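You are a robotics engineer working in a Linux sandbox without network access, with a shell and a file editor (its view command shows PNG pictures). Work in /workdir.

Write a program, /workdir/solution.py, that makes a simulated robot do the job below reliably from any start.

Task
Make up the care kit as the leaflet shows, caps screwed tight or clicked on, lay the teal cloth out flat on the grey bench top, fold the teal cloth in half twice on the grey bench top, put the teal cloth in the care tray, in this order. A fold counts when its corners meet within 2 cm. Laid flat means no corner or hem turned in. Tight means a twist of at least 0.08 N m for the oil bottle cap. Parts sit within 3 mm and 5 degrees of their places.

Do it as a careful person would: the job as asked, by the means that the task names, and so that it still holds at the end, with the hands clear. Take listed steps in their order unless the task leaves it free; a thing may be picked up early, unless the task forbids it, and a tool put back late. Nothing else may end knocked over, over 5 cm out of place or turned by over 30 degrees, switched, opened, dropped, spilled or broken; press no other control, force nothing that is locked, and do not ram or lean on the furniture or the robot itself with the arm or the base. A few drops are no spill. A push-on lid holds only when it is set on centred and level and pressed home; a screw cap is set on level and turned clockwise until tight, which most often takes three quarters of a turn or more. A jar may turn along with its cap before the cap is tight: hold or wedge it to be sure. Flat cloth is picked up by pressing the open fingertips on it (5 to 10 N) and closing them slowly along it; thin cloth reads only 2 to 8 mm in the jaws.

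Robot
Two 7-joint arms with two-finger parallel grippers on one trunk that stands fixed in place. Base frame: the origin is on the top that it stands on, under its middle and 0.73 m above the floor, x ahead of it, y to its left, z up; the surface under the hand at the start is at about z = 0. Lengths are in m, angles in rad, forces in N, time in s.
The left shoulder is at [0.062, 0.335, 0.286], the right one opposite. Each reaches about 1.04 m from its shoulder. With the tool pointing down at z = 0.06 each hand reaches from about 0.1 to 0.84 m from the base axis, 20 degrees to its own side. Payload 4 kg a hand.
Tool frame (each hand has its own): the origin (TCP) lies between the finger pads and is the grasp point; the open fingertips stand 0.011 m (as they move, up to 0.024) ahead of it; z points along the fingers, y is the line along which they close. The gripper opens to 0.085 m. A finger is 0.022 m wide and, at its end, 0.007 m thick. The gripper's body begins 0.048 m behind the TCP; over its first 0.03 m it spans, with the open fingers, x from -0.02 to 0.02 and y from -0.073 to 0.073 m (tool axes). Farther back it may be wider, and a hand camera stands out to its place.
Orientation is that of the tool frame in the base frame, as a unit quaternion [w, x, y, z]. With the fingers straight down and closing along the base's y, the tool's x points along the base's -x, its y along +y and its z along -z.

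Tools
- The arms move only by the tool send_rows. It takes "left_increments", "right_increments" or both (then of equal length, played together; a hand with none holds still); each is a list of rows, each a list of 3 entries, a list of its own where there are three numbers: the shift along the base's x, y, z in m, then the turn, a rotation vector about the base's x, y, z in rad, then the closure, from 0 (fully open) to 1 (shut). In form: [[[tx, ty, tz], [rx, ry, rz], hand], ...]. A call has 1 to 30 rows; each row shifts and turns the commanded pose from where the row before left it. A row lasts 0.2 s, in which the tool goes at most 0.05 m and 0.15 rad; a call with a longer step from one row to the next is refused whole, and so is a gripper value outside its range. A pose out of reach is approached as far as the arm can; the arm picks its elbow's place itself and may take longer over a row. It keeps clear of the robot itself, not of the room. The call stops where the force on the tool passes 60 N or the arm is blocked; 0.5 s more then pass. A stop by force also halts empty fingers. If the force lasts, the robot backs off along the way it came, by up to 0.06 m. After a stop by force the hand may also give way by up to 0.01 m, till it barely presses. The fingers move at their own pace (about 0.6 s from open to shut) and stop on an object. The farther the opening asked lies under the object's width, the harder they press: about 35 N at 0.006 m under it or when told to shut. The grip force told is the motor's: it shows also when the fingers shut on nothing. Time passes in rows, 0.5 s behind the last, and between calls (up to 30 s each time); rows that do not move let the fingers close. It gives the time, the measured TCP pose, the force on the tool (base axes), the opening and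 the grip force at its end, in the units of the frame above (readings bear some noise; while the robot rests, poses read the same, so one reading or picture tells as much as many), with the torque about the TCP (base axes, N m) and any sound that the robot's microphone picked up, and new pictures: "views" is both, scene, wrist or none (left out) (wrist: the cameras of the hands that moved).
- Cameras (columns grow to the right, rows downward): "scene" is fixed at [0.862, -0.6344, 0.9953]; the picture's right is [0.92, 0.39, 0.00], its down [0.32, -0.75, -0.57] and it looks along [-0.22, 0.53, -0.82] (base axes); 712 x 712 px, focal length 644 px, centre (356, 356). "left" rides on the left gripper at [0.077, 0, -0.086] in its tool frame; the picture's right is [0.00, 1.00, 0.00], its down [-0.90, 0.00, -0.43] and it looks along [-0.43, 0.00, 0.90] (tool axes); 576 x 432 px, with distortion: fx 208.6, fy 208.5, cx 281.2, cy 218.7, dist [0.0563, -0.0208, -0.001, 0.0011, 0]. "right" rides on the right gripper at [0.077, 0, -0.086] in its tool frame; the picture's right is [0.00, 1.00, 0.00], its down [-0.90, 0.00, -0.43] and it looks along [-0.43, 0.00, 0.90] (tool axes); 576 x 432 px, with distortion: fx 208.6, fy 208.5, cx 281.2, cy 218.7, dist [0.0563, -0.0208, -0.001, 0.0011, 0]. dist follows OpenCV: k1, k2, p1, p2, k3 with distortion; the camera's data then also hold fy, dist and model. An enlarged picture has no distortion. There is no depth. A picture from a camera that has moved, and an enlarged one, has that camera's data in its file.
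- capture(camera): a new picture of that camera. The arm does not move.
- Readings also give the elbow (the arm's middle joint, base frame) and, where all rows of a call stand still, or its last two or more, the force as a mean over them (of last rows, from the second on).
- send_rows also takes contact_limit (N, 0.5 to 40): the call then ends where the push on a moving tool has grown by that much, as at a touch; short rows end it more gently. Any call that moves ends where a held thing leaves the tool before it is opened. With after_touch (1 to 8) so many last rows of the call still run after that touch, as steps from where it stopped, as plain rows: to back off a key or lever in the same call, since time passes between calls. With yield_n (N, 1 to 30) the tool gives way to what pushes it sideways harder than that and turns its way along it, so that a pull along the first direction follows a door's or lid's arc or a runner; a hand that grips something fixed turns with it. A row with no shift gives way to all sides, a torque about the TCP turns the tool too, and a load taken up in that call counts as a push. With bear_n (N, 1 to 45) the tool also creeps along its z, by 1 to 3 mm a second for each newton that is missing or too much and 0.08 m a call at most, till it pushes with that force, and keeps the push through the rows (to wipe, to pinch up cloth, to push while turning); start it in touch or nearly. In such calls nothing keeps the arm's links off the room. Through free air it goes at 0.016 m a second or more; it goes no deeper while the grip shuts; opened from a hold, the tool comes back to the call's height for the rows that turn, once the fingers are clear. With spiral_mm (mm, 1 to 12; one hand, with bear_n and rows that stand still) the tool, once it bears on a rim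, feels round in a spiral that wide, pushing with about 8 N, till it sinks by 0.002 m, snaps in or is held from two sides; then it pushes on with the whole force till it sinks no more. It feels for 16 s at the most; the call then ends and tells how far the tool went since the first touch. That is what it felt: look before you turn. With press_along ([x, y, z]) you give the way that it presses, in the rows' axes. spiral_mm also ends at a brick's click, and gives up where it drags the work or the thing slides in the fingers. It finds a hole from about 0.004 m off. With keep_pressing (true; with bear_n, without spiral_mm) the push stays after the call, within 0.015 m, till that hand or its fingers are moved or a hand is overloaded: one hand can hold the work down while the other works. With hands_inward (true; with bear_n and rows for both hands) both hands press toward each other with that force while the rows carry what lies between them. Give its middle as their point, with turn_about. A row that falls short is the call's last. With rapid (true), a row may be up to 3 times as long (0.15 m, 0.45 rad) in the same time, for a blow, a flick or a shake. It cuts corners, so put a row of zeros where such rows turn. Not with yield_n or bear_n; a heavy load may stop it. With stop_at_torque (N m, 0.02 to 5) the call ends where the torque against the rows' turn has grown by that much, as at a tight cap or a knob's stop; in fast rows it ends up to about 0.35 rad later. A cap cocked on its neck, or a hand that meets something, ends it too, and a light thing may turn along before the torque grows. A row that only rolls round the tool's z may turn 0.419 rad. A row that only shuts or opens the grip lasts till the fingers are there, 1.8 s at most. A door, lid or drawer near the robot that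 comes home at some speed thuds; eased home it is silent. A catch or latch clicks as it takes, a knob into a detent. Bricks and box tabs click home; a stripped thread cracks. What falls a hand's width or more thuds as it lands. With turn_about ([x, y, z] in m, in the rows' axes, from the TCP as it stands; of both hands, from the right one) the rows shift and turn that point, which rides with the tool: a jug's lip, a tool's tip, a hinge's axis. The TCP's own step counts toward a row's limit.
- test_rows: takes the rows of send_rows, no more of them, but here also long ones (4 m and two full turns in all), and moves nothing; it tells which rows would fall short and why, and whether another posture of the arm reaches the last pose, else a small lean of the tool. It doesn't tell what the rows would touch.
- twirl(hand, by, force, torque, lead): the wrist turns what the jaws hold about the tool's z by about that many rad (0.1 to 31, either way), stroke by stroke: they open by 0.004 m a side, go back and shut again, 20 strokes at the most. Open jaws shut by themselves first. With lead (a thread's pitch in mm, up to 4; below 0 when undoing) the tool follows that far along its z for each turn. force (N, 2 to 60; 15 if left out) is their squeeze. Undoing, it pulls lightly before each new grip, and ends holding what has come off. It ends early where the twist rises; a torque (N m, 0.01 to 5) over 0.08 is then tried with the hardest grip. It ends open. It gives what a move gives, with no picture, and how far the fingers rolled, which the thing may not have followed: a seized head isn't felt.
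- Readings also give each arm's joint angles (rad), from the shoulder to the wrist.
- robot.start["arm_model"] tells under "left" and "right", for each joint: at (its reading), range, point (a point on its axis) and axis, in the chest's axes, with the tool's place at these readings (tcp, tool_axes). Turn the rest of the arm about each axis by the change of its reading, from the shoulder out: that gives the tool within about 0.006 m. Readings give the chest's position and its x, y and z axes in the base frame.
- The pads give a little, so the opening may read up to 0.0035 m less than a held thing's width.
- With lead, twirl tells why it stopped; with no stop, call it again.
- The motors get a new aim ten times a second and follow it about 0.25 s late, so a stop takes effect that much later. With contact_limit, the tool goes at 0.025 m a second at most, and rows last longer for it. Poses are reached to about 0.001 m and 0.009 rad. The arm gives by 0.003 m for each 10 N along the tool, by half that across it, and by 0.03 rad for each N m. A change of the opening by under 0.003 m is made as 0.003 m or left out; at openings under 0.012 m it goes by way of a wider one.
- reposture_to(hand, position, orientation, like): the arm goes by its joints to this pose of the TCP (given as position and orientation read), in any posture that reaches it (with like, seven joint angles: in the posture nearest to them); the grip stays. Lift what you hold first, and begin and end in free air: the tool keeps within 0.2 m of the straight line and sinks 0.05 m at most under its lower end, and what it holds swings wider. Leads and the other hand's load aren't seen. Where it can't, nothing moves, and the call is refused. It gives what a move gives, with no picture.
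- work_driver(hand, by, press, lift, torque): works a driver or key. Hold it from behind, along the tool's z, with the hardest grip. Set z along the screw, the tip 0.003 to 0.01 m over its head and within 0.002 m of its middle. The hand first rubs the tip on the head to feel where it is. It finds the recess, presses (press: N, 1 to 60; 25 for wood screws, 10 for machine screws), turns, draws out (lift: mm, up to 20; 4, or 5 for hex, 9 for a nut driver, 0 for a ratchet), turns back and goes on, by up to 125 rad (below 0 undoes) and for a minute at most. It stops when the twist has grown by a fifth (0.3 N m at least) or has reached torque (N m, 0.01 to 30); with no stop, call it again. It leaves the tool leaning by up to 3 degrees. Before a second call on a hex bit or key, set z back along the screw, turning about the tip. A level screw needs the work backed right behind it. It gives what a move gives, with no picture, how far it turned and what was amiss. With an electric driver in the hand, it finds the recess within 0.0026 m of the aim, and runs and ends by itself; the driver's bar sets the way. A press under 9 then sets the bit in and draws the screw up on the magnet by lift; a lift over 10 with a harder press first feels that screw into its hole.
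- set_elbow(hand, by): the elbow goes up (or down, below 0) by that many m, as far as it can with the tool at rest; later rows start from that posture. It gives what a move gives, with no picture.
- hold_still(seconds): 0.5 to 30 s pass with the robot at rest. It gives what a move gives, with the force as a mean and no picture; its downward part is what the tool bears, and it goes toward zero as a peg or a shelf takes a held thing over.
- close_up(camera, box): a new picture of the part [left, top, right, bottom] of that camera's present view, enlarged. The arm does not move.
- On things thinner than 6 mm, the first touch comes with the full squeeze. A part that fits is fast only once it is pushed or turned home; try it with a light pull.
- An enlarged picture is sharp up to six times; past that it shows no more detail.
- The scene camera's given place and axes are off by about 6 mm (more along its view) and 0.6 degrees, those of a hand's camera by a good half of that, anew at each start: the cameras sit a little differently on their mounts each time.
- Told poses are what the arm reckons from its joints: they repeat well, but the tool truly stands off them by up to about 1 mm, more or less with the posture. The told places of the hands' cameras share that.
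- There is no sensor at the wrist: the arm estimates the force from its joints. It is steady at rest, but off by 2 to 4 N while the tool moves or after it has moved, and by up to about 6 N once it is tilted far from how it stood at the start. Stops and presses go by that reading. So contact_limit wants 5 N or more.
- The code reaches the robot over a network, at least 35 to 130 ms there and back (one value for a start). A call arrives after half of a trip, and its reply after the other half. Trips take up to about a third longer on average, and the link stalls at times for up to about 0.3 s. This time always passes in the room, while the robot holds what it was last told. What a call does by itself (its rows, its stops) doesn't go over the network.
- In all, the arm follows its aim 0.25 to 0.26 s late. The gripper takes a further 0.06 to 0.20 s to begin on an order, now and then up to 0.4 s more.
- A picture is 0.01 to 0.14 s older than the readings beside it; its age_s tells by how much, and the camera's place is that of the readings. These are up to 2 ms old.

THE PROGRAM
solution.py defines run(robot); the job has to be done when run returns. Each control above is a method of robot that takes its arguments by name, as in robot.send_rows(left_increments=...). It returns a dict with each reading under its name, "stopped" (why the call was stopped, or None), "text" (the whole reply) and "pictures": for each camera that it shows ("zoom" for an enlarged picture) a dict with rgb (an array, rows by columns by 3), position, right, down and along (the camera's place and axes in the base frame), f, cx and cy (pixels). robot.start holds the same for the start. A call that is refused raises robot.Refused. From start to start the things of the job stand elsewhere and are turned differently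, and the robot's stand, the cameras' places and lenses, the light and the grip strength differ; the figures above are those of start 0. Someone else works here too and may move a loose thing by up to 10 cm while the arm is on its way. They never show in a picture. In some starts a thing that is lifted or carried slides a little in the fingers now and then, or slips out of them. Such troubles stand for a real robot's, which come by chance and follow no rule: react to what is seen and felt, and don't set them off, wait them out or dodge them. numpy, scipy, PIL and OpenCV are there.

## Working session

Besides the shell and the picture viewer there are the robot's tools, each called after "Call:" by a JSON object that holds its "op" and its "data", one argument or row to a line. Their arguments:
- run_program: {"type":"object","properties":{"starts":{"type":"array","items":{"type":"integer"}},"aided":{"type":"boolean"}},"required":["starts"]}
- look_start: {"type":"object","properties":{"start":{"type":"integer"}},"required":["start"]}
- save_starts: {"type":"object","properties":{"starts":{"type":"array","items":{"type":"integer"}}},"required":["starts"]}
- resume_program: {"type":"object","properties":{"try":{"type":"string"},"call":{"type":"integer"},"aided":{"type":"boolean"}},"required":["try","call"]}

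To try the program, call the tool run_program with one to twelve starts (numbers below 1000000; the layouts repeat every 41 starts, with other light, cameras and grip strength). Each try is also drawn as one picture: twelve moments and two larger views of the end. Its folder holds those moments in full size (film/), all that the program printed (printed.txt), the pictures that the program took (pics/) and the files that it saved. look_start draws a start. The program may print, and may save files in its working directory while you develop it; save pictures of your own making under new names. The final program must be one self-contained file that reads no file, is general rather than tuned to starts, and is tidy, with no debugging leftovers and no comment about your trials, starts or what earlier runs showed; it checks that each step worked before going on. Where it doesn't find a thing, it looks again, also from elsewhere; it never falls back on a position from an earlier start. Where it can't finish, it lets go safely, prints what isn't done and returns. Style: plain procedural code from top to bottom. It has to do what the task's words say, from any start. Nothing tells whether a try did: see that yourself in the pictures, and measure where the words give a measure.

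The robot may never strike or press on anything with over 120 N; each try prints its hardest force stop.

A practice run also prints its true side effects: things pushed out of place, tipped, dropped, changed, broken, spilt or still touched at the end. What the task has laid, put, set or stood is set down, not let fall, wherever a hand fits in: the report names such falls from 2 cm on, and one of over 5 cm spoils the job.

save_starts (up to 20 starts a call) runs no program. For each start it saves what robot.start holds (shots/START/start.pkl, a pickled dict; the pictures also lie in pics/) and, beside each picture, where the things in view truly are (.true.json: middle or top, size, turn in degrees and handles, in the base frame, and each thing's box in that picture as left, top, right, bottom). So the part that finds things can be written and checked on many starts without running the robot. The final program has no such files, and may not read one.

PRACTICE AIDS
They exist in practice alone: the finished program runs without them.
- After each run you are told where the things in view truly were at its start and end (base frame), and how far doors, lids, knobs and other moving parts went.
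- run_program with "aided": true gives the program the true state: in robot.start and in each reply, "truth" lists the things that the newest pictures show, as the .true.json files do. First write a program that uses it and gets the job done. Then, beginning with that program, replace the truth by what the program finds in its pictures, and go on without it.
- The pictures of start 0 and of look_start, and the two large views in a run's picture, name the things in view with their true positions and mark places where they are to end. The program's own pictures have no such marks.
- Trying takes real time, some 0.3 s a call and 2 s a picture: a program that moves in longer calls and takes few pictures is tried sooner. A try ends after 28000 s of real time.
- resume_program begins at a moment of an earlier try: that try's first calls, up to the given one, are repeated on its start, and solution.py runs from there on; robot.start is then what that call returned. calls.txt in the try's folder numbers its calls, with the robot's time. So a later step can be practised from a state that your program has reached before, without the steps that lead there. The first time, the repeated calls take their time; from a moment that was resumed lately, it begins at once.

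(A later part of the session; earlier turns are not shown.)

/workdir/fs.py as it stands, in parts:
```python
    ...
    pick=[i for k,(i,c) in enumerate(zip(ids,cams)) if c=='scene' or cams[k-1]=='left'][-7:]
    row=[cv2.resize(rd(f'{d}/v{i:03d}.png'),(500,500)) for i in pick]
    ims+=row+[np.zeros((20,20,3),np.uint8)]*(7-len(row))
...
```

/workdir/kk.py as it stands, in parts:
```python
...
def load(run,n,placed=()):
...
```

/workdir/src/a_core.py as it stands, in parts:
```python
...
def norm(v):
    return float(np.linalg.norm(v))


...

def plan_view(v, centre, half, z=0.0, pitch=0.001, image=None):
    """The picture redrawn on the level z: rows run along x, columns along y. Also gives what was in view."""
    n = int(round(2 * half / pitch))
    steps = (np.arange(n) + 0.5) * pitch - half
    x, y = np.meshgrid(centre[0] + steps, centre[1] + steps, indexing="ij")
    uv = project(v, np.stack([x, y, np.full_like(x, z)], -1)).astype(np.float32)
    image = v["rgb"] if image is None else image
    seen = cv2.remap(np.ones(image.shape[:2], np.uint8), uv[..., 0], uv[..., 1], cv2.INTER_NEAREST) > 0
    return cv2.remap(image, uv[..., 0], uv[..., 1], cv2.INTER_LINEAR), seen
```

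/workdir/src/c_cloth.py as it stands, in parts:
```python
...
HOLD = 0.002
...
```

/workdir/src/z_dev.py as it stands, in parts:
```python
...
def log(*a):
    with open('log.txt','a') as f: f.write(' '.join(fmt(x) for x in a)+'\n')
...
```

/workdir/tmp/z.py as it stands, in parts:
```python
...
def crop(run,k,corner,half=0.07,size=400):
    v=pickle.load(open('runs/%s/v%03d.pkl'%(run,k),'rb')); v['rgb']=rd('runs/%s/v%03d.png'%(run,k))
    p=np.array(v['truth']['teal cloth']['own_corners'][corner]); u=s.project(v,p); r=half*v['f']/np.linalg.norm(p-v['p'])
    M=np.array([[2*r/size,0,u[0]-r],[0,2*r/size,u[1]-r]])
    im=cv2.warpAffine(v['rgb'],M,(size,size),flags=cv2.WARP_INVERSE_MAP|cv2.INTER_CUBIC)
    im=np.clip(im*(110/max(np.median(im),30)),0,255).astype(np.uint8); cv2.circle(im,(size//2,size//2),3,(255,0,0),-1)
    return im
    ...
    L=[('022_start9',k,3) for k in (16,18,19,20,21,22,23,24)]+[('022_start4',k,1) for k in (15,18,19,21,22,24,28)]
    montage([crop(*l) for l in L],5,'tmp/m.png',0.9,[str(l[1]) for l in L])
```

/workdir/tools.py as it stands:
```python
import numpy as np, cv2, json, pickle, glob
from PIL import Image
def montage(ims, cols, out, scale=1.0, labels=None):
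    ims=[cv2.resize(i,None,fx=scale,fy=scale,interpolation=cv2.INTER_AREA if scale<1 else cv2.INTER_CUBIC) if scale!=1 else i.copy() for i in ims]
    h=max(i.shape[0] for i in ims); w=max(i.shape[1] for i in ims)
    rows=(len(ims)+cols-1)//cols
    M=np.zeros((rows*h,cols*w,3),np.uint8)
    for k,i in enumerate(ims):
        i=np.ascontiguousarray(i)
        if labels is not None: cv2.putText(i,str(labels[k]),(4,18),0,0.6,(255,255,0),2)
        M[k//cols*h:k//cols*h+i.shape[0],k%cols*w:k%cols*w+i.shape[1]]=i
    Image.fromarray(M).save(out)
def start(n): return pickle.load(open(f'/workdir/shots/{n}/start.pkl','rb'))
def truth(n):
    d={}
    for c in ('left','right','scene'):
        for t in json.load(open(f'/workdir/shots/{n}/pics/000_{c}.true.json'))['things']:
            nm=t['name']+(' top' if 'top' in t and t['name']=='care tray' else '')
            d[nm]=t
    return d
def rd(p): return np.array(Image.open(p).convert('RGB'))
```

```bash
cd /workdir && cat tmp/z.py; cat > zc.py <<'E'
import sys,re,pickle
from tools import *
G={}; exec(open('/workdir/src/a_core.py').read(),G)
ims=[]
for spec in sys.argv[2:]:
    s,k,a,b=map(int,spec.split(':'))
    d=glob.glob(f'runs/{sys.argv[1]}_start{s}')[0]; row=[]
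    for i in range(a,b+1):
        v=pickle.load(open(f'{d}/v{i:03d}.pkl','rb')); v['rgb']=rd(f'{d}/v{i:03d}.png')
        if v['camera']=='scene': continue
        c=np.array(v['truth']['teal cloth']['own_corners'][k]); m=np.mean(v['truth']['teal cloth']['own_corners'],0)
        c0=c+(m-c)*0.08
        img,_=G['plan_view'](v,c0,0.05,0.003,0.0004); img=np.clip(img*(110/np.median(img)),0,255).astype(np.uint8)
        q=((c-c0)[:2]+0.05)/0.0004; cv2.circle(img,(int(q[1]),int(q[0])),3,(255,0,0),1); cv2.putText(img,f'{s} v{i} z{c[2]*1000:.0f}',(3,20),0,0.6,(255,255,255),1)
        row.append(img)
    ims+=row+[np.zeros((20,20,3),np.uint8)]*(-len(row)%8)
montage(ims,8,'tmp/m.png',0.9)
E
grep -c "snap" runs/026_start{4,7,25}/log.txt; python3 zc.py 026 4:2:14:28 7:1:11:35 25:3:15:23
```

```text
import sys; sys.path.insert(0,'.')
from tools import *
import pickle
import solution as s
def crop(run,k,corner,half=0.07,size=400):
    v=pickle.load(open('runs/%s/v%03d.pkl'%(run,k),'rb')); v['rgb']=rd('runs/%s/v%03d.png'%(run,k))
    p=np.array(v['truth']['teal cloth']['own_corners'][corner]); u=s.project(v,p); r=half*v['f']/np.linalg.norm(p-v['p'])
    M=np.array([[2*r/size,0,u[0]-r],[0,2*r/size,u[1]-r]])
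    im=cv2.warpAffine(v['rgb'],M,(size,size),flags=cv2.WARP_INVERSE_MAP|cv2.INTER_CUBIC)
    im=np.clip(im*(110/max(np.median(im),30)),0,255).astype(np.uint8); cv2.circle(im,(size//2,size//2),3,(255,0,0),-1)
    return im
if __name__=='__main__':
    L=[('022_start9',k,3) for k in (16,18,19,20,21,22,23,24)]+[('022_start4',k,1) for k in (15,18,19,21,22,24,28)]
    montage([crop(*l) for l in L],5,'tmp/m.png',0.9,[str(l[1]) for l in L])
runs/026_start4/log.txt:29
runs/026_start7/log.txt:45
runs/026_start25/log.txt:30
```

View /workdir/tmp/m.png

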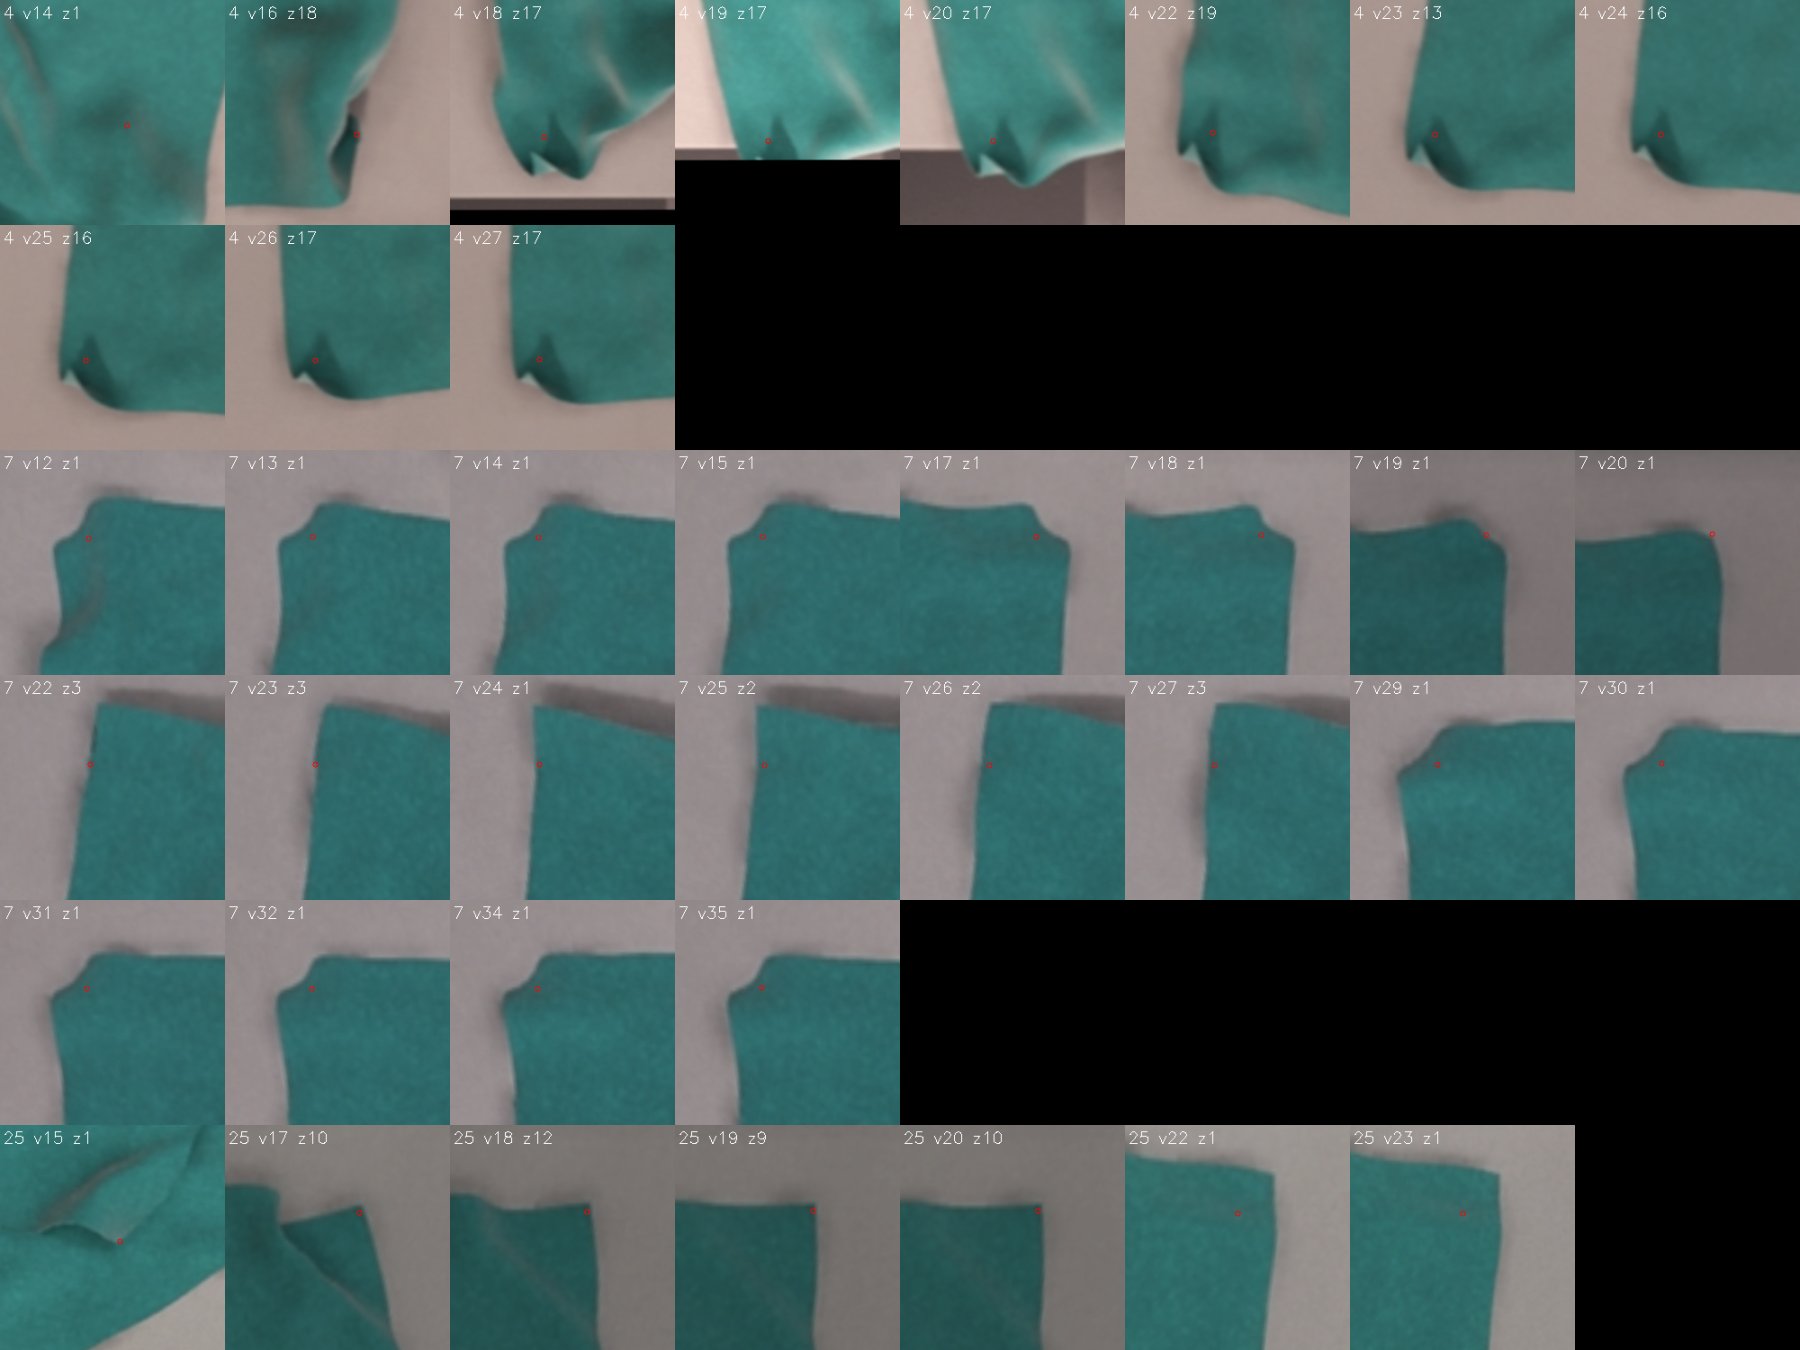

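```bash
cd /workdir && cat > cz.py <<'E'
import sys,re,glob,numpy as np
for d in sorted(glob.glob(f'runs/{sys.argv[1]}*'),key=lambda d:int(d.split('start')[-1])):
    L=open(d+'/log.txt').read().split('\n'); print(d); C=None; last=None
    for n,l in enumerate(L):
        if l.startswith('TRUTH'):
            C=np.array(eval(l[l.index('((') :].replace(') (','),(').replace(' ',',')))*1000
            w=l.split(); s=np.linalg.norm(np.roll(C,-1,0)-C,axis=1)
            if last is not None and np.allclose(C,last): print(' =',w[2],end=''); continue
            last=C
            print('\n  %-8s %s z%s sides%s'%(w[2],w[3],C[:,2].astype(int),s.astype(int)),end='')
        if l.startswith('GAPS'):
            m=L[n-1]; P=re.findall(r'\((\w) \d+ (\[.*?\])',m); print('  HOLD',end='')
            g=re.findall(r'[\d.]+',l)
            for k,(h,p) in enumerate(P):
                dd=np.linalg.norm(C[:,:2]-np.array(eval(p))[:2]*1000,axis=1); print(' c%d@%d g%.1f/%.0fN'%(dd.argmin(),dd.min(),1000*float(g[k]),float(g[k+len(P)])),end='')
        if l.startswith('PUTDOWN'): print(' DROP',end='')
    print()
E
python3 cz.py 026 | grep -v -E "^  (fold|stow|end) "
```

```text
runs/026_start0

  ends     A0.24 z[ 1  1 11  1] sides[110 156 207  86]  HOLD c2@75 g10.1/33N c0@41 g4.3/16N
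  hem      A0.33 z[4 8 1 1] sides[ 70 259 148 138]  HOLD c2@25 g1.4/21N c1@34 g2.2/27N
  hem      A0.48 z[5 6 6 5] sides[262 270 109 230]  HOLD c0@36 g2.2/20N c1@43 g2.2/25N
  near     A0.93 z[1 5 1 7] sides[291 259 284 289]
  smoothed A0.96 z[1 5 3 6] sides[289 274 288 293]
  smoothed A0.98 z[2 4 1 7] sides[290 287 292 290]
  smoothed A0.99 z[1 3 1 6] sides[293 291 293 294] = fold  HOLD c0@147 g2.2/10N c2@148 g2.2/19N
runs/026_start2

  ends     A0.18 z[ 1  2  1 35] sides[ 89 157 178  92]  HOLD c2@42 g1.7/13N c0@36 g4.4/11N
  hem      A0.41 z[1 1 1 2] sides[ 59 242  98 211]  HOLD c2@39 g2.1/16N c0@29 g2.1/22N DROP
  hem      A0.33 z[17  2  1  1] sides[210 109 146 232]  HOLD c1@27 g2.1/13N c0@14 g2.1/0N
  hem      A0.33 z[13  1  1  1] sides[214 113 145 230]  HOLD c1@31 g2.3/18N c0@14 g2.1/19N
  one      A0.36 z[16  1 22  1] sides[232 204 244 247]  HOLD c0@31 g4.0/10N
  ends     A0.39 z[ 7  0 21  1] sides[214 209 230 216]  HOLD c2@64 g3.2/11N c0@52 g5.3/15N
  one      A0.40 z[ 7 24 25 14] sides[252 207 215 241]  HOLD c0@31 g3.2/10N
  ends     A0.33 z[ 4  5 15  1] sides[180 141 149 175]  HOLD c2@64 g3.2/12N c0@30 g4.0/9N
  hem      A0.39 z[16  1 10  1] sides[226 158 175 204]  HOLD c2@67 g2.1/10N c3@8 g2.1/14N
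  hem      A0.70 z[14  1  6 12] sides[189 213 270 254]  HOLD c3@23 g2.7/15N c0@49 g3.6/6N DROP
runs/026_start4

  ends     A0.24 z[ 6  1  9 38] sides[103 155 155  91]  HOLD c2@62 g3.5/4N c3@32 g6.4/17N
  ends     A0.23 z[1 2 2 3] sides[ 76 170 125 155]  HOLD c2@21 g3.5/6N c0@39 g3.2/4N
  hem      A0.41 z[ 1  6 11  3] sides[189 220 130 159]  HOLD c2@24 g2.3/10N c3@47 g3.5/5N
  hem      A0.64 z[19  1  1  1] sides[189 207 114 243]  HOLD c3@33 g2.0/17N c0@30 g9.9/25N
  hem      A0.85 z[11  2 18  1] sides[285 231 260 284]  HOLD c3@40 g2.9/3N c2@19 g2.0/14N
  hem      A0.85 z[15  1 17  1] sides[284 243 252 290]  HOLD c3@40 g2.3/9N c0@40 g2.0/28N DROP
  hem      A0.82 z[ 5  1 17  1] sides[288 261 248 217]  HOLD c0@41 g2.3/9N c1@39 g2.0/28N
  near     A0.92 z[ 2  1 19  1] sides[274 251 274 284]
  smoothed A0.92 z[ 2  1 13  1] sides[274 262 281 285]
  smoothed A0.99 z[ 5  1 16  1] sides[290 273 285 293]
  smoothed A0.98 z[ 4  1 16  1] sides[289 272 286 290] = hem  HOLD c0@38 g4.3/9N c3@41 g2.3/8N DROP
  hem      A0.74 z[ 7  1 17  1] sides[293 275 218 182]  HOLD c0@35 g2.0/0N c1@37 g2.0/28N
  hem      A0.76 z[ 1  1 17  1] sides[289 267 221 198]  HOLD c0@43 g2.0/12N c1@41 g2.3/8N
  failed   A0.94 z[ 2  1 15  2] sides[283 246 278 289]
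runs/026_start6

  ends     A0.19 z[ 3  1  1 40] sides[ 94 169 165  99]  HOLD c2@45 g1.9/10N c0@47 g5.3/13N
  ends     A0.21 z[ 4  1  1 14] sides[ 66 202 166 103]  HOLD c2@53 g3.6/8N c0@29 g10.3/20N
  hem      A0.57 z[1 1 2 4] sides[262 259 161 246]  HOLD c3@98 g3.6/9N c0@46 g1.9/15N DROP
  hem      A0.34 z[ 9  6  1 19] sides[269  49  78 235]  HOLD c2@14 g1.9/10N c0@34 g9.6/16N DROP
  one      A0.32 z[1 4 5 1] sides[165 194  48  72]  HOLD c1@32 g3.2/6N
  ends     A0.25 z[3 6 2 1] sides[134 174  39  85]  HOLD c3@52 g10.8/16N c1@48 g4.8/13N
  hem      A0.56 z[ 1 22  7  1] sides[106 223 133 229]  HOLD c3@37 g1.9/19N c0@25 g1.6/9N
  hem      A0.85 z[ 1 10  3  1] sides[258 276 292 231]  HOLD c3@42 g1.9/17N c2@40 g7.2/4N
  near     A0.91 z[1 1 3 1] sides[278 285 278 224]
  smoothed A0.89 z[1 1 4 1] sides[280 280 281 231]
  smoothed A0.95 z[1 1 4 1] sides[290 293 293 235]
  smoothed A0.89 z[1 1 3 1] sides[285 285 278 231] = hem  HOLD c0@27 g3.2/8N c1@40 g8.4/2N DROP
  hem      A0.80 z[1 1 3 1] sides[239 286 289 189]  HOLD c0@25 g1.9/11N c1@38 g1.9/15N
  failed   A0.78 z[7 1 1 1] sides[273 290 268 179]
runs/026_start7

  ends     A0.22 z[ 1  2  1 10] sides[101 169 198 124]  HOLD c2@46 g2.8/7N c0@45 g4.3/14N
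  hem      A0.41 z[ 1  1 12  1] sides[123 266 148 152]  HOLD c2@39 g1.9/25N c1@35 g1.9/27N
  near     A0.92 z[1 1 6 1] sides[247 276 283 235]
  smoothed A0.96 z[1 1 6 1] sides[258 278 292 244]
  smoothed A0.92 z[1 1 6 1] sides[253 276 285 239]
  smoothed A0.97 z[1 1 8 1] sides[260 279 293 248] = hem  HOLD c2@40 g1.9/18N c3@45 g2.5/16N
  near     A0.93 z[1 1 5 1] sides[271 276 266 247]
  smoothed A0.95 z[1 1 7 2] sides[272 276 288 261]
  smoothed A0.95 z[1 1 6 2] sides[280 286 289 259]
  smoothed A0.98 z[1 1 7 1] sides[286 292 292 262] = hem  HOLD c2@34 g1.9/22N c1@34 g1.9/24N
  near     A0.91 z[1 3 6 1] sides[234 285 291 293]
  smoothed A0.88 z[1 3 6 2] sides[231 280 291 290] = hem  HOLD c3@42 g1.9/33N c0@39 g1.9/31N DROP
  near     A0.90 z[1 1 6 1] sides[237 285 287 285]
  smoothed A0.94 z[1 2 4 1] sides[240 290 292 294]
  smoothed A0.91 z[1 2 4 1] sides[230 287 292 290]
  smoothed A0.89 z[1 3 6 1] sides[228 280 290 288] = hem  HOLD c3@37 g3.1/10N c0@36 g1.9/17N
  near     A0.95 z[1 1 9 1] sides[269 278 278 282]
  smoothed A0.96 z[ 1  1 10  2] sides[275 274 290 293]
  smoothed A0.99 z[1 1 5 2] sides[279 280 293 295]
  smoothed A0.99 z[1 1 6 2] sides[280 279 294 295] = hem  HOLD c3@43 g1.9/18N c0@43 g1.9/25N
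  near     A0.98 z[1 1 8 1] sides[276 281 292 293]
  smoothed A0.98 z[1 1 8 1] sides[279 279 291 295] = fold  HOLD c1@133 g1.9/17N c0@148 g1.9/18N
runs/026_start9

  ends     A0.20 z[ 1  1  1 24] sides[105 141 185  99]  HOLD c2@43 g1.9/0N c0@41 g4.8/12N
  ends     A0.18 z[ 1  1  1 21] sides[ 79 134 181  89]  HOLD c1@69 g2.4/14N c0@33 g5.6/20N
  hem      A0.25 z[7 1 8 1] sides[ 55 180 159 155]  HOLD c2@59 g11.2/20N c3@43 g2.4/24N
  hem      A0.58 z[ 1  5 30  1] sides[138 284 161 195]  HOLD c2@51 g1.6/18N c1@39 g1.9/12N
  hem      A0.78 z[12  2  8  5] sides[184 263 169 277]  HOLD c3@39 g1.9/17N c0@38 g4.0/13N DROP
  hem      A0.37 z[6 1 1 1] sides[ 73 132 270 195]  HOLD c3@36 g1.9/21N c1@22 g2.9/4N
  one      A0.47 z[3 1 1 1] sides[223 149 258 228]  HOLD c1@13 g3.2/7N
  ends     A0.34 z[4 2 1 1] sides[134  30 244 153]  HOLD c3@64 g2.4/3N c1@20 g3.2/7N
  hem      A0.47 z[ 2  1  1 18] sides[158 128 280 132]  HOLD c3@32 g1.9/15N c2@39 g1.9/21N
  near     A0.92 z[10  9  1 16] sides[243 281 283 211]
  smoothed A0.93 z[ 1  7  1 16] sides[253 284 285 215]
  smoothed A0.88 z[ 1  4  1 16] sides[252 274 279 211]
  smoothed A0.96 z[ 2  1  1 14] sides[266 293 290 224] = hem  HOLD c2@34 g2.4/2N c1@36 g1.9/24N
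  failed   A0.90 z[ 1  1 10 14] sides[285 271 279 254]
runs/026_start11

  ends     A0.21 z[1 3 1 1] sides[ 98 137 113 120]  HOLD c2@41 g2.5/32N c0@47 g4.8/13N
  ends     A0.20 z[ 1  1 23  1] sides[ 92 156  76 197]  HOLD c2@49 g3.9/11N c0@43 g3.6/7N
  one      A0.24 z[8 8 1 2] sides[ 39 215  35 177]  HOLD c1@29 g3.9/10N
  ends     A0.25 z[17  1  2 36] sides[ 40 252  41 268]  HOLD c3@38 g3.1/4N c1@21 g3.1/10N
  hem      A0.57 z[37  1 17  1] sides[224 290  86 268]  HOLD c2@34 g2.5/3N c1@39 g2.0/18N
  hem      A0.69 z[1 2 9 2] sides[269 294 101 283]  HOLD c3@39 g2.0/16N c0@30 g2.0/15N
  near     A0.94 z[1 1 9 1] sides[279 292 266 287]
  smoothed A0.96 z[2 1 9 4] sides[289 295 279 289]
  smoothed A0.98 z[ 2  1 10  4] sides[291 297 288 294]
  smoothed A0.99 z[1 1 9 4] sides[293 297 289 294] = fold  HOLD c0@147 g2.0/16N c1@148 g2.0/17N
runs/026_start12

  ends     A0.18 z[ 1  2  1 40] sides[101 132 164 107]  HOLD c2@49 g1.5/24N c0@38 g4.4/13N
  hem      A0.39 z[1 3 4 3] sides[119 269 112 200]  HOLD c2@41 g2.9/6N c1@45 g2.0/41N
  hem      A0.77 z[5 2 1 1] sides[187 266 291 204]  HOLD c2@40 g2.0/14N c3@40 g2.0/22N
  near     A0.91 z[1 4 3 1] sides[274 285 262 243]
  smoothed A0.96 z[1 4 1 1] sides[283 289 281 256]
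  smoothed A0.97 z[1 3 2 1] sides[291 292 287 280]
  smoothed A0.97 z[1 3 1 3] sides[289 294 291 291] = fold  HOLD c1@143 g2.0/25N c3@145 g2.0/20N
runs/026_start14

  one      A0.18 z[ 2  4  1 49] sides[111 146 179 114]  HOLD c0@53 g6.0/14N
  ends     A0.31 z[1 2 1 1] sides[110 167 178 180]  HOLD c2@76 g2.0/28N c0@34 g4.4/9N
  hem      A0.34 z[5 2 1 1] sides[114 265 152 200]  HOLD c2@35 g2.4/12N c1@32 g2.0/16N
  hem      A0.49 z[8 2 1 1] sides[265 292 138 224]  HOLD c0@56 g2.0/6N c1@39 g2.0/16N
  hem      A0.87 z[1 1 1 7] sides[278 289 290 172]  HOLD c3@39 g2.0/29N c2@40 g2.4/11N
  near     A0.95 z[1 1 1 1] sides[291 287 276 286]
  smoothed A0.99 z[1 1 1 6] sides[292 293 292 291]
  smoothed A0.99 z[1 1 1 5] sides[293 292 293 295] = fold  HOLD c1@147 g2.0/10N c3@147 g2.0/12N
runs/026_start15

  ends     A0.21 z[ 4  1  1 17] sides[101 146 120 104]  HOLD c2@61 g4.0/7N c3@41 g5.5/10N
  hem      A0.29 z[1 1 5 4] sides[ 74 229 118 227]  HOLD c3@33 g2.0/22N c0@16 g2.0/23N DROP
  hem      A0.39 z[1 1 1 1] sides[ 91  57 140 113]  HOLD c0@55 g2.4/8N c1@58 g3.5/6N
  hem      A0.63 z[1 1 1 4] sides[224  81 196 258]  HOLD c3@41 g2.4/3N c0@40 g2.4/7N
  hem      A0.81 z[1 1 1 4] sides[259 222 170 284]  HOLD c3@46 g2.0/0N c0@36 g2.0/6N
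  hem      A0.81 z[1 1 1 4] sides[257 222 170 280]  HOLD c3@47 g1.1/0N c0@39 g2.4/6N
  hem      A0.81 z[1 1 1 5] sides[256 224 170 272]  HOLD c3@51 g2.4/1N c2@51 g2.9/4N
  hem      A0.76 z[1 1 1 5] sides[261 200 155 263]  HOLD c1@26 g2.0/23N c0@48 g4.4/8N DROP
  hem      A0.53 z[1 1 1 4] sides[168 128 205 278]  HOLD c3@33 g2.0/23N c2@40 g2.9/9N
  hem      A0.69 z[ 1 10  1  6] sides[203 158 265 265]  HOLD c0@42 g2.0/23N c1@29 g3.3/8N DROP
  failed   A0.31 z[ 1 23 26 16] sides[ 77 231  34 191]
runs/026_start17

  ends     A0.20 z[ 7  1  1 18] sides[120 124 187  99]  HOLD c2@71 g2.0/33N c0@48 g3.5/11N
  hem      A0.26 z[1 1 1 1] sides[ 89 246 173 135]  HOLD c2@37 g1.5/0N c1@38 g2.7/22N
  hem      A0.27 z[13  3  1  1] sides[ 90 229 160 131]  HOLD c2@41 g2.5/16N c1@32 g2.5/22N
  hem      A0.33 z[1 1 1 2] sides[175 257 215  57]  HOLD c2@36 g3.5/12N c1@38 g2.5/17N
  hem      A0.72 z[1 1 5 5] sides[240 233 175 280]  HOLD c3@39 g2.0/21N c0@34 g2.0/24N
  near     A0.89 z[ 1 16  1  3] sides[273 269 259 278]
  smoothed A0.90 z[ 1 13  1  2] sides[280 271 262 283]
  smoothed A0.98 z[ 1 13  1  3] sides[293 286 267 295]
  smoothed A0.94 z[ 1 13  1  3] sides[289 284 264 288] = hem  HOLD c2@37 g2.0/34N c1@34 g2.0/19N
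  near     A0.94 z[1 8 1 3] sides[287 278 266 289]
  smoothed A0.99 z[ 1 12  1  3] sides[293 284 270 294]
  smoothed A0.94 z[ 1 11  1  3] sides[289 282 268 288]
  smoothed A0.99 z[ 1 11  1  3] sides[293 288 274 295] = hem  HOLD c3@42 g2.5/17N c0@40 g2.0/18N
  near     A0.97 z[ 1 13  2  3] sides[283 290 280 286]
  smoothed A0.96 z[ 1 13  1  3] sides[286 289 290 286]
  smoothed A1.00 z[ 1 12  1  4] sides[292 293 293 294] = fold  HOLD c0@146 g2.0/26N c1@144 g2.0/23N
runs/026_start25

  ends     A0.22 z[2 1 1 1] sides[104 154 115 122]  HOLD c2@56 g4.0/8N c1@50 g5.5/20N
  ends     A0.23 z[2 1 1 1] sides[ 99 172 102 151]  HOLD c2@52 g4.8/14N c1@22 g5.3/17N
  one      A0.25 z[ 3  1 13  1] sides[113 146  84 147]  HOLD c0@38 g2.0/11N
  ends     A0.45 z[8 1 1 1] sides[229 167 154 236]  HOLD c2@77 g2.9/5N c0@39 g2.9/5N
  hem      A0.56 z[5 6 1 1] sides[237 291 162 249]  HOLD c2@42 g2.0/18N c1@38 g2.0/26N
  near     A0.95 z[ 1  2  1 10] sides[282 283 282 266]
  smoothed A0.97 z[ 1  1  1 12] sides[283 285 286 281]
  smoothed A1.00 z[1 2 1 9] sides[289 290 289 289]
  smoothed A1.00 z[ 1  2  1 10] sides[288 293 290 288] = fold  HOLD c3@142 g2.0/25N c0@143 g2.4/7N
```

```bash
cd /workdir && cat > hs.py <<'E'
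import sys,re,pickle
from tools import *
G={}; exec(open('/workdir/src/a_core.py').read(),G)
ims=[]
for spec in sys.argv[3:]:
    s,a,b=map(int,spec.split(':'))
    d=glob.glob(f'runs/{sys.argv[1]}_start{s}')[0]
    for i in range(a,b+1):
        if not os.path.exists(f'{d}/v{i:03d}.pkl'): continue
        v=pickle.load(open(f'{d}/v{i:03d}.pkl','rb'))
        if v['camera']!='scene': continue
        img=rd(f'{d}/v{i:03d}.png'); img=np.clip(img*1.5,0,255).astype(np.uint8).copy()
        for k,c in enumerate(v['truth']['teal cloth']['own_corners']):
            q=G['project'](v,np.array(c)); cv2.circle(img,(int(q[0]),int(q[1])),4,(255,0,0),2); cv2.putText(img,str(k),(int(q[0])+6,int(q[1])),0,0.9,(255,255,0),2)
        cv2.putText(img,f'{s} v{i}',(3,30),0,1,(255,255,255),2)
        ims.append(cv2.resize(img,(700,700)))
montage(ims,4,'tmp/m.png',float(sys.argv[2]))
E
python3 hs.py 026 0.62 6:17:30 7:10:34 17:14:27
```

```text
Traceback (most recent call last):
  File "/workdir/hs.py", line 9, in <module>
    if not os.path.exists(f'{d}/v{i:03d}.pkl'): continue
           ^^
NameError: name 'os' is not defined. Did you mean: 's'? Or did you forget to import 'os'?
```

View /workdir/tmp/m.png

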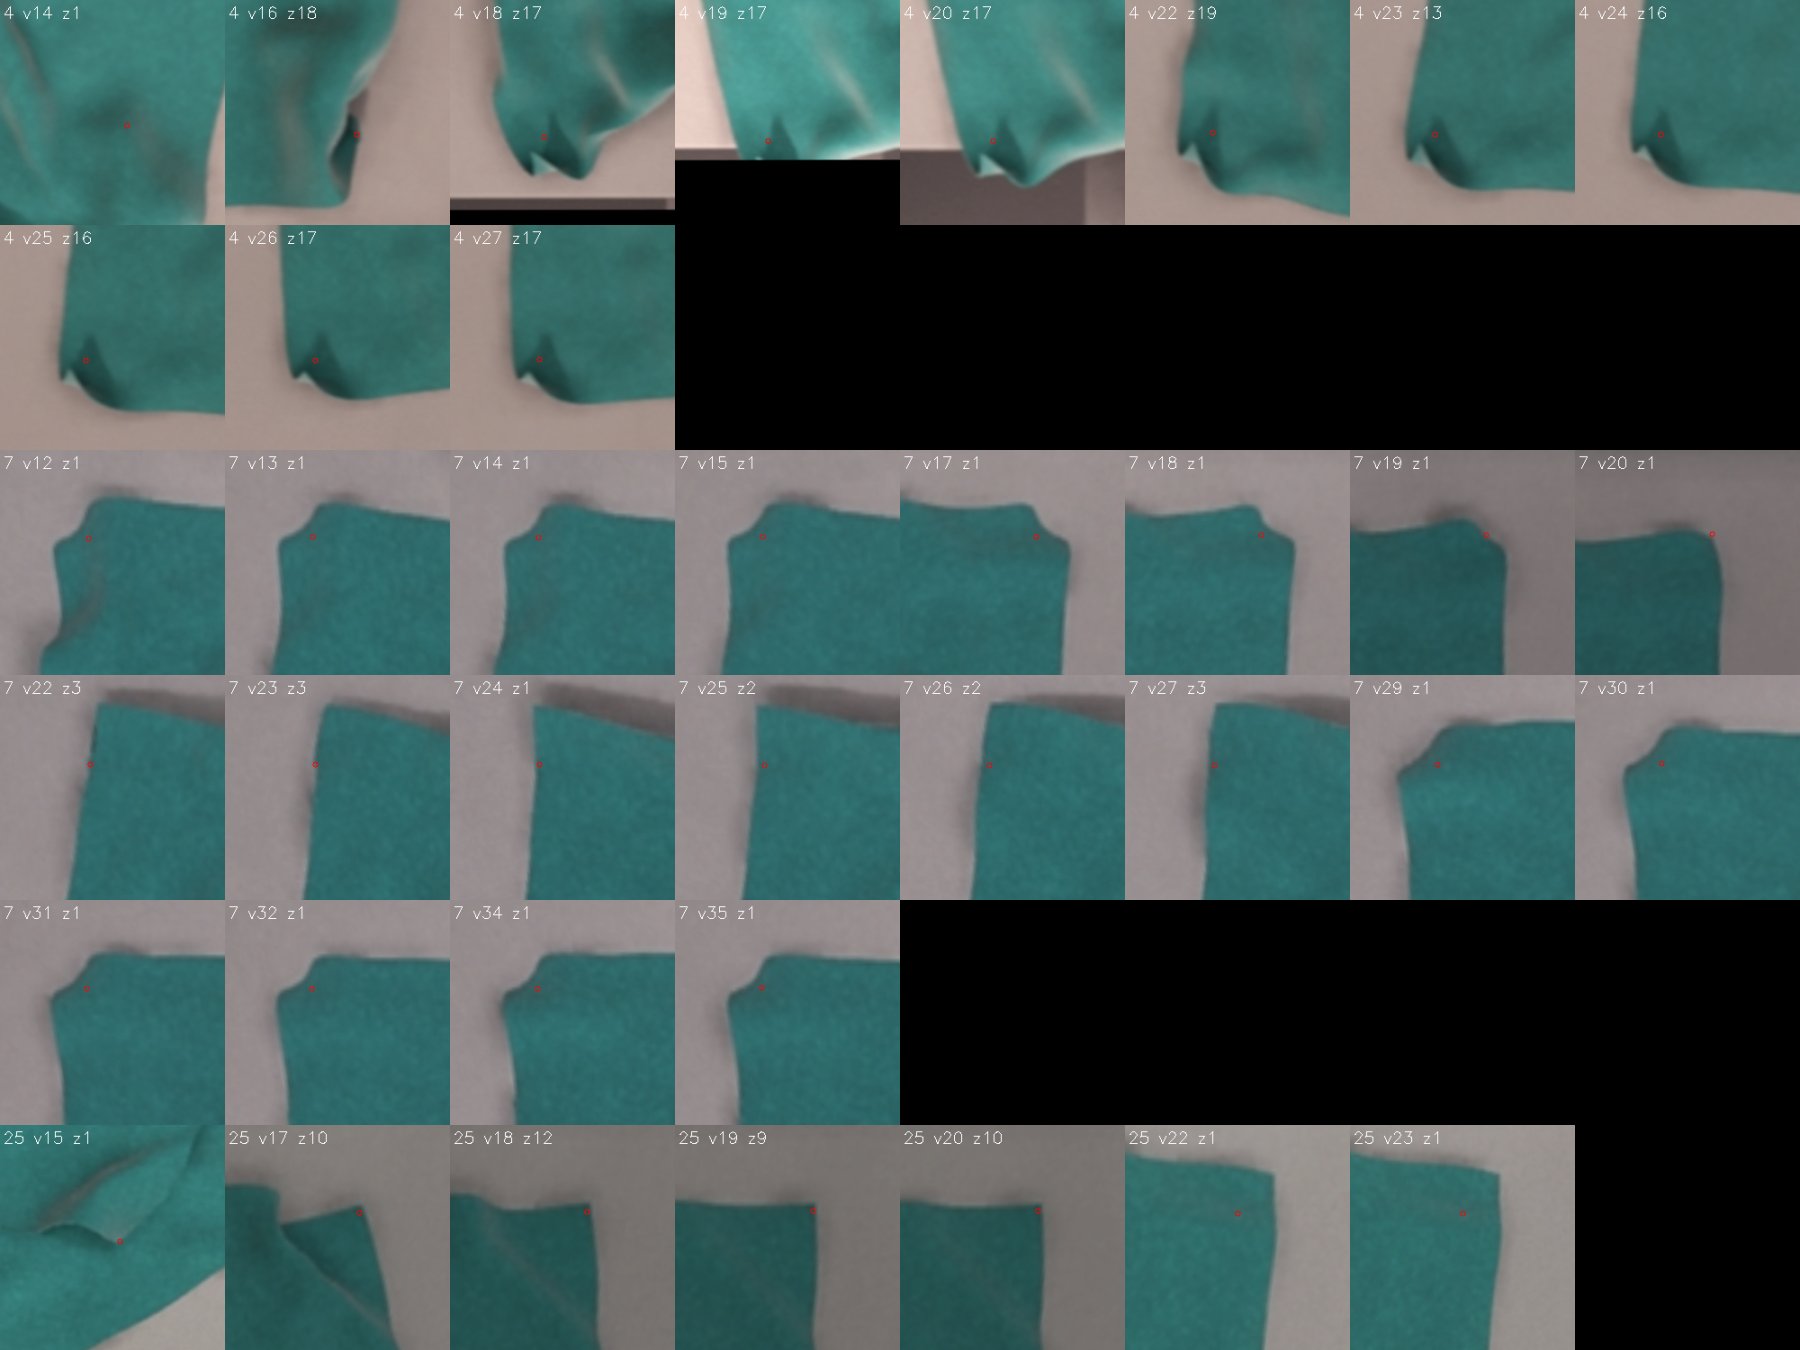

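```bash
cd /workdir && sed -i 's/import sys,re,pickle/import sys,re,pickle,os/' hs.py && python3 hs.py 026 0.6 6:17:30 7:10:34 17:14:27
```

```text
(no output)
```

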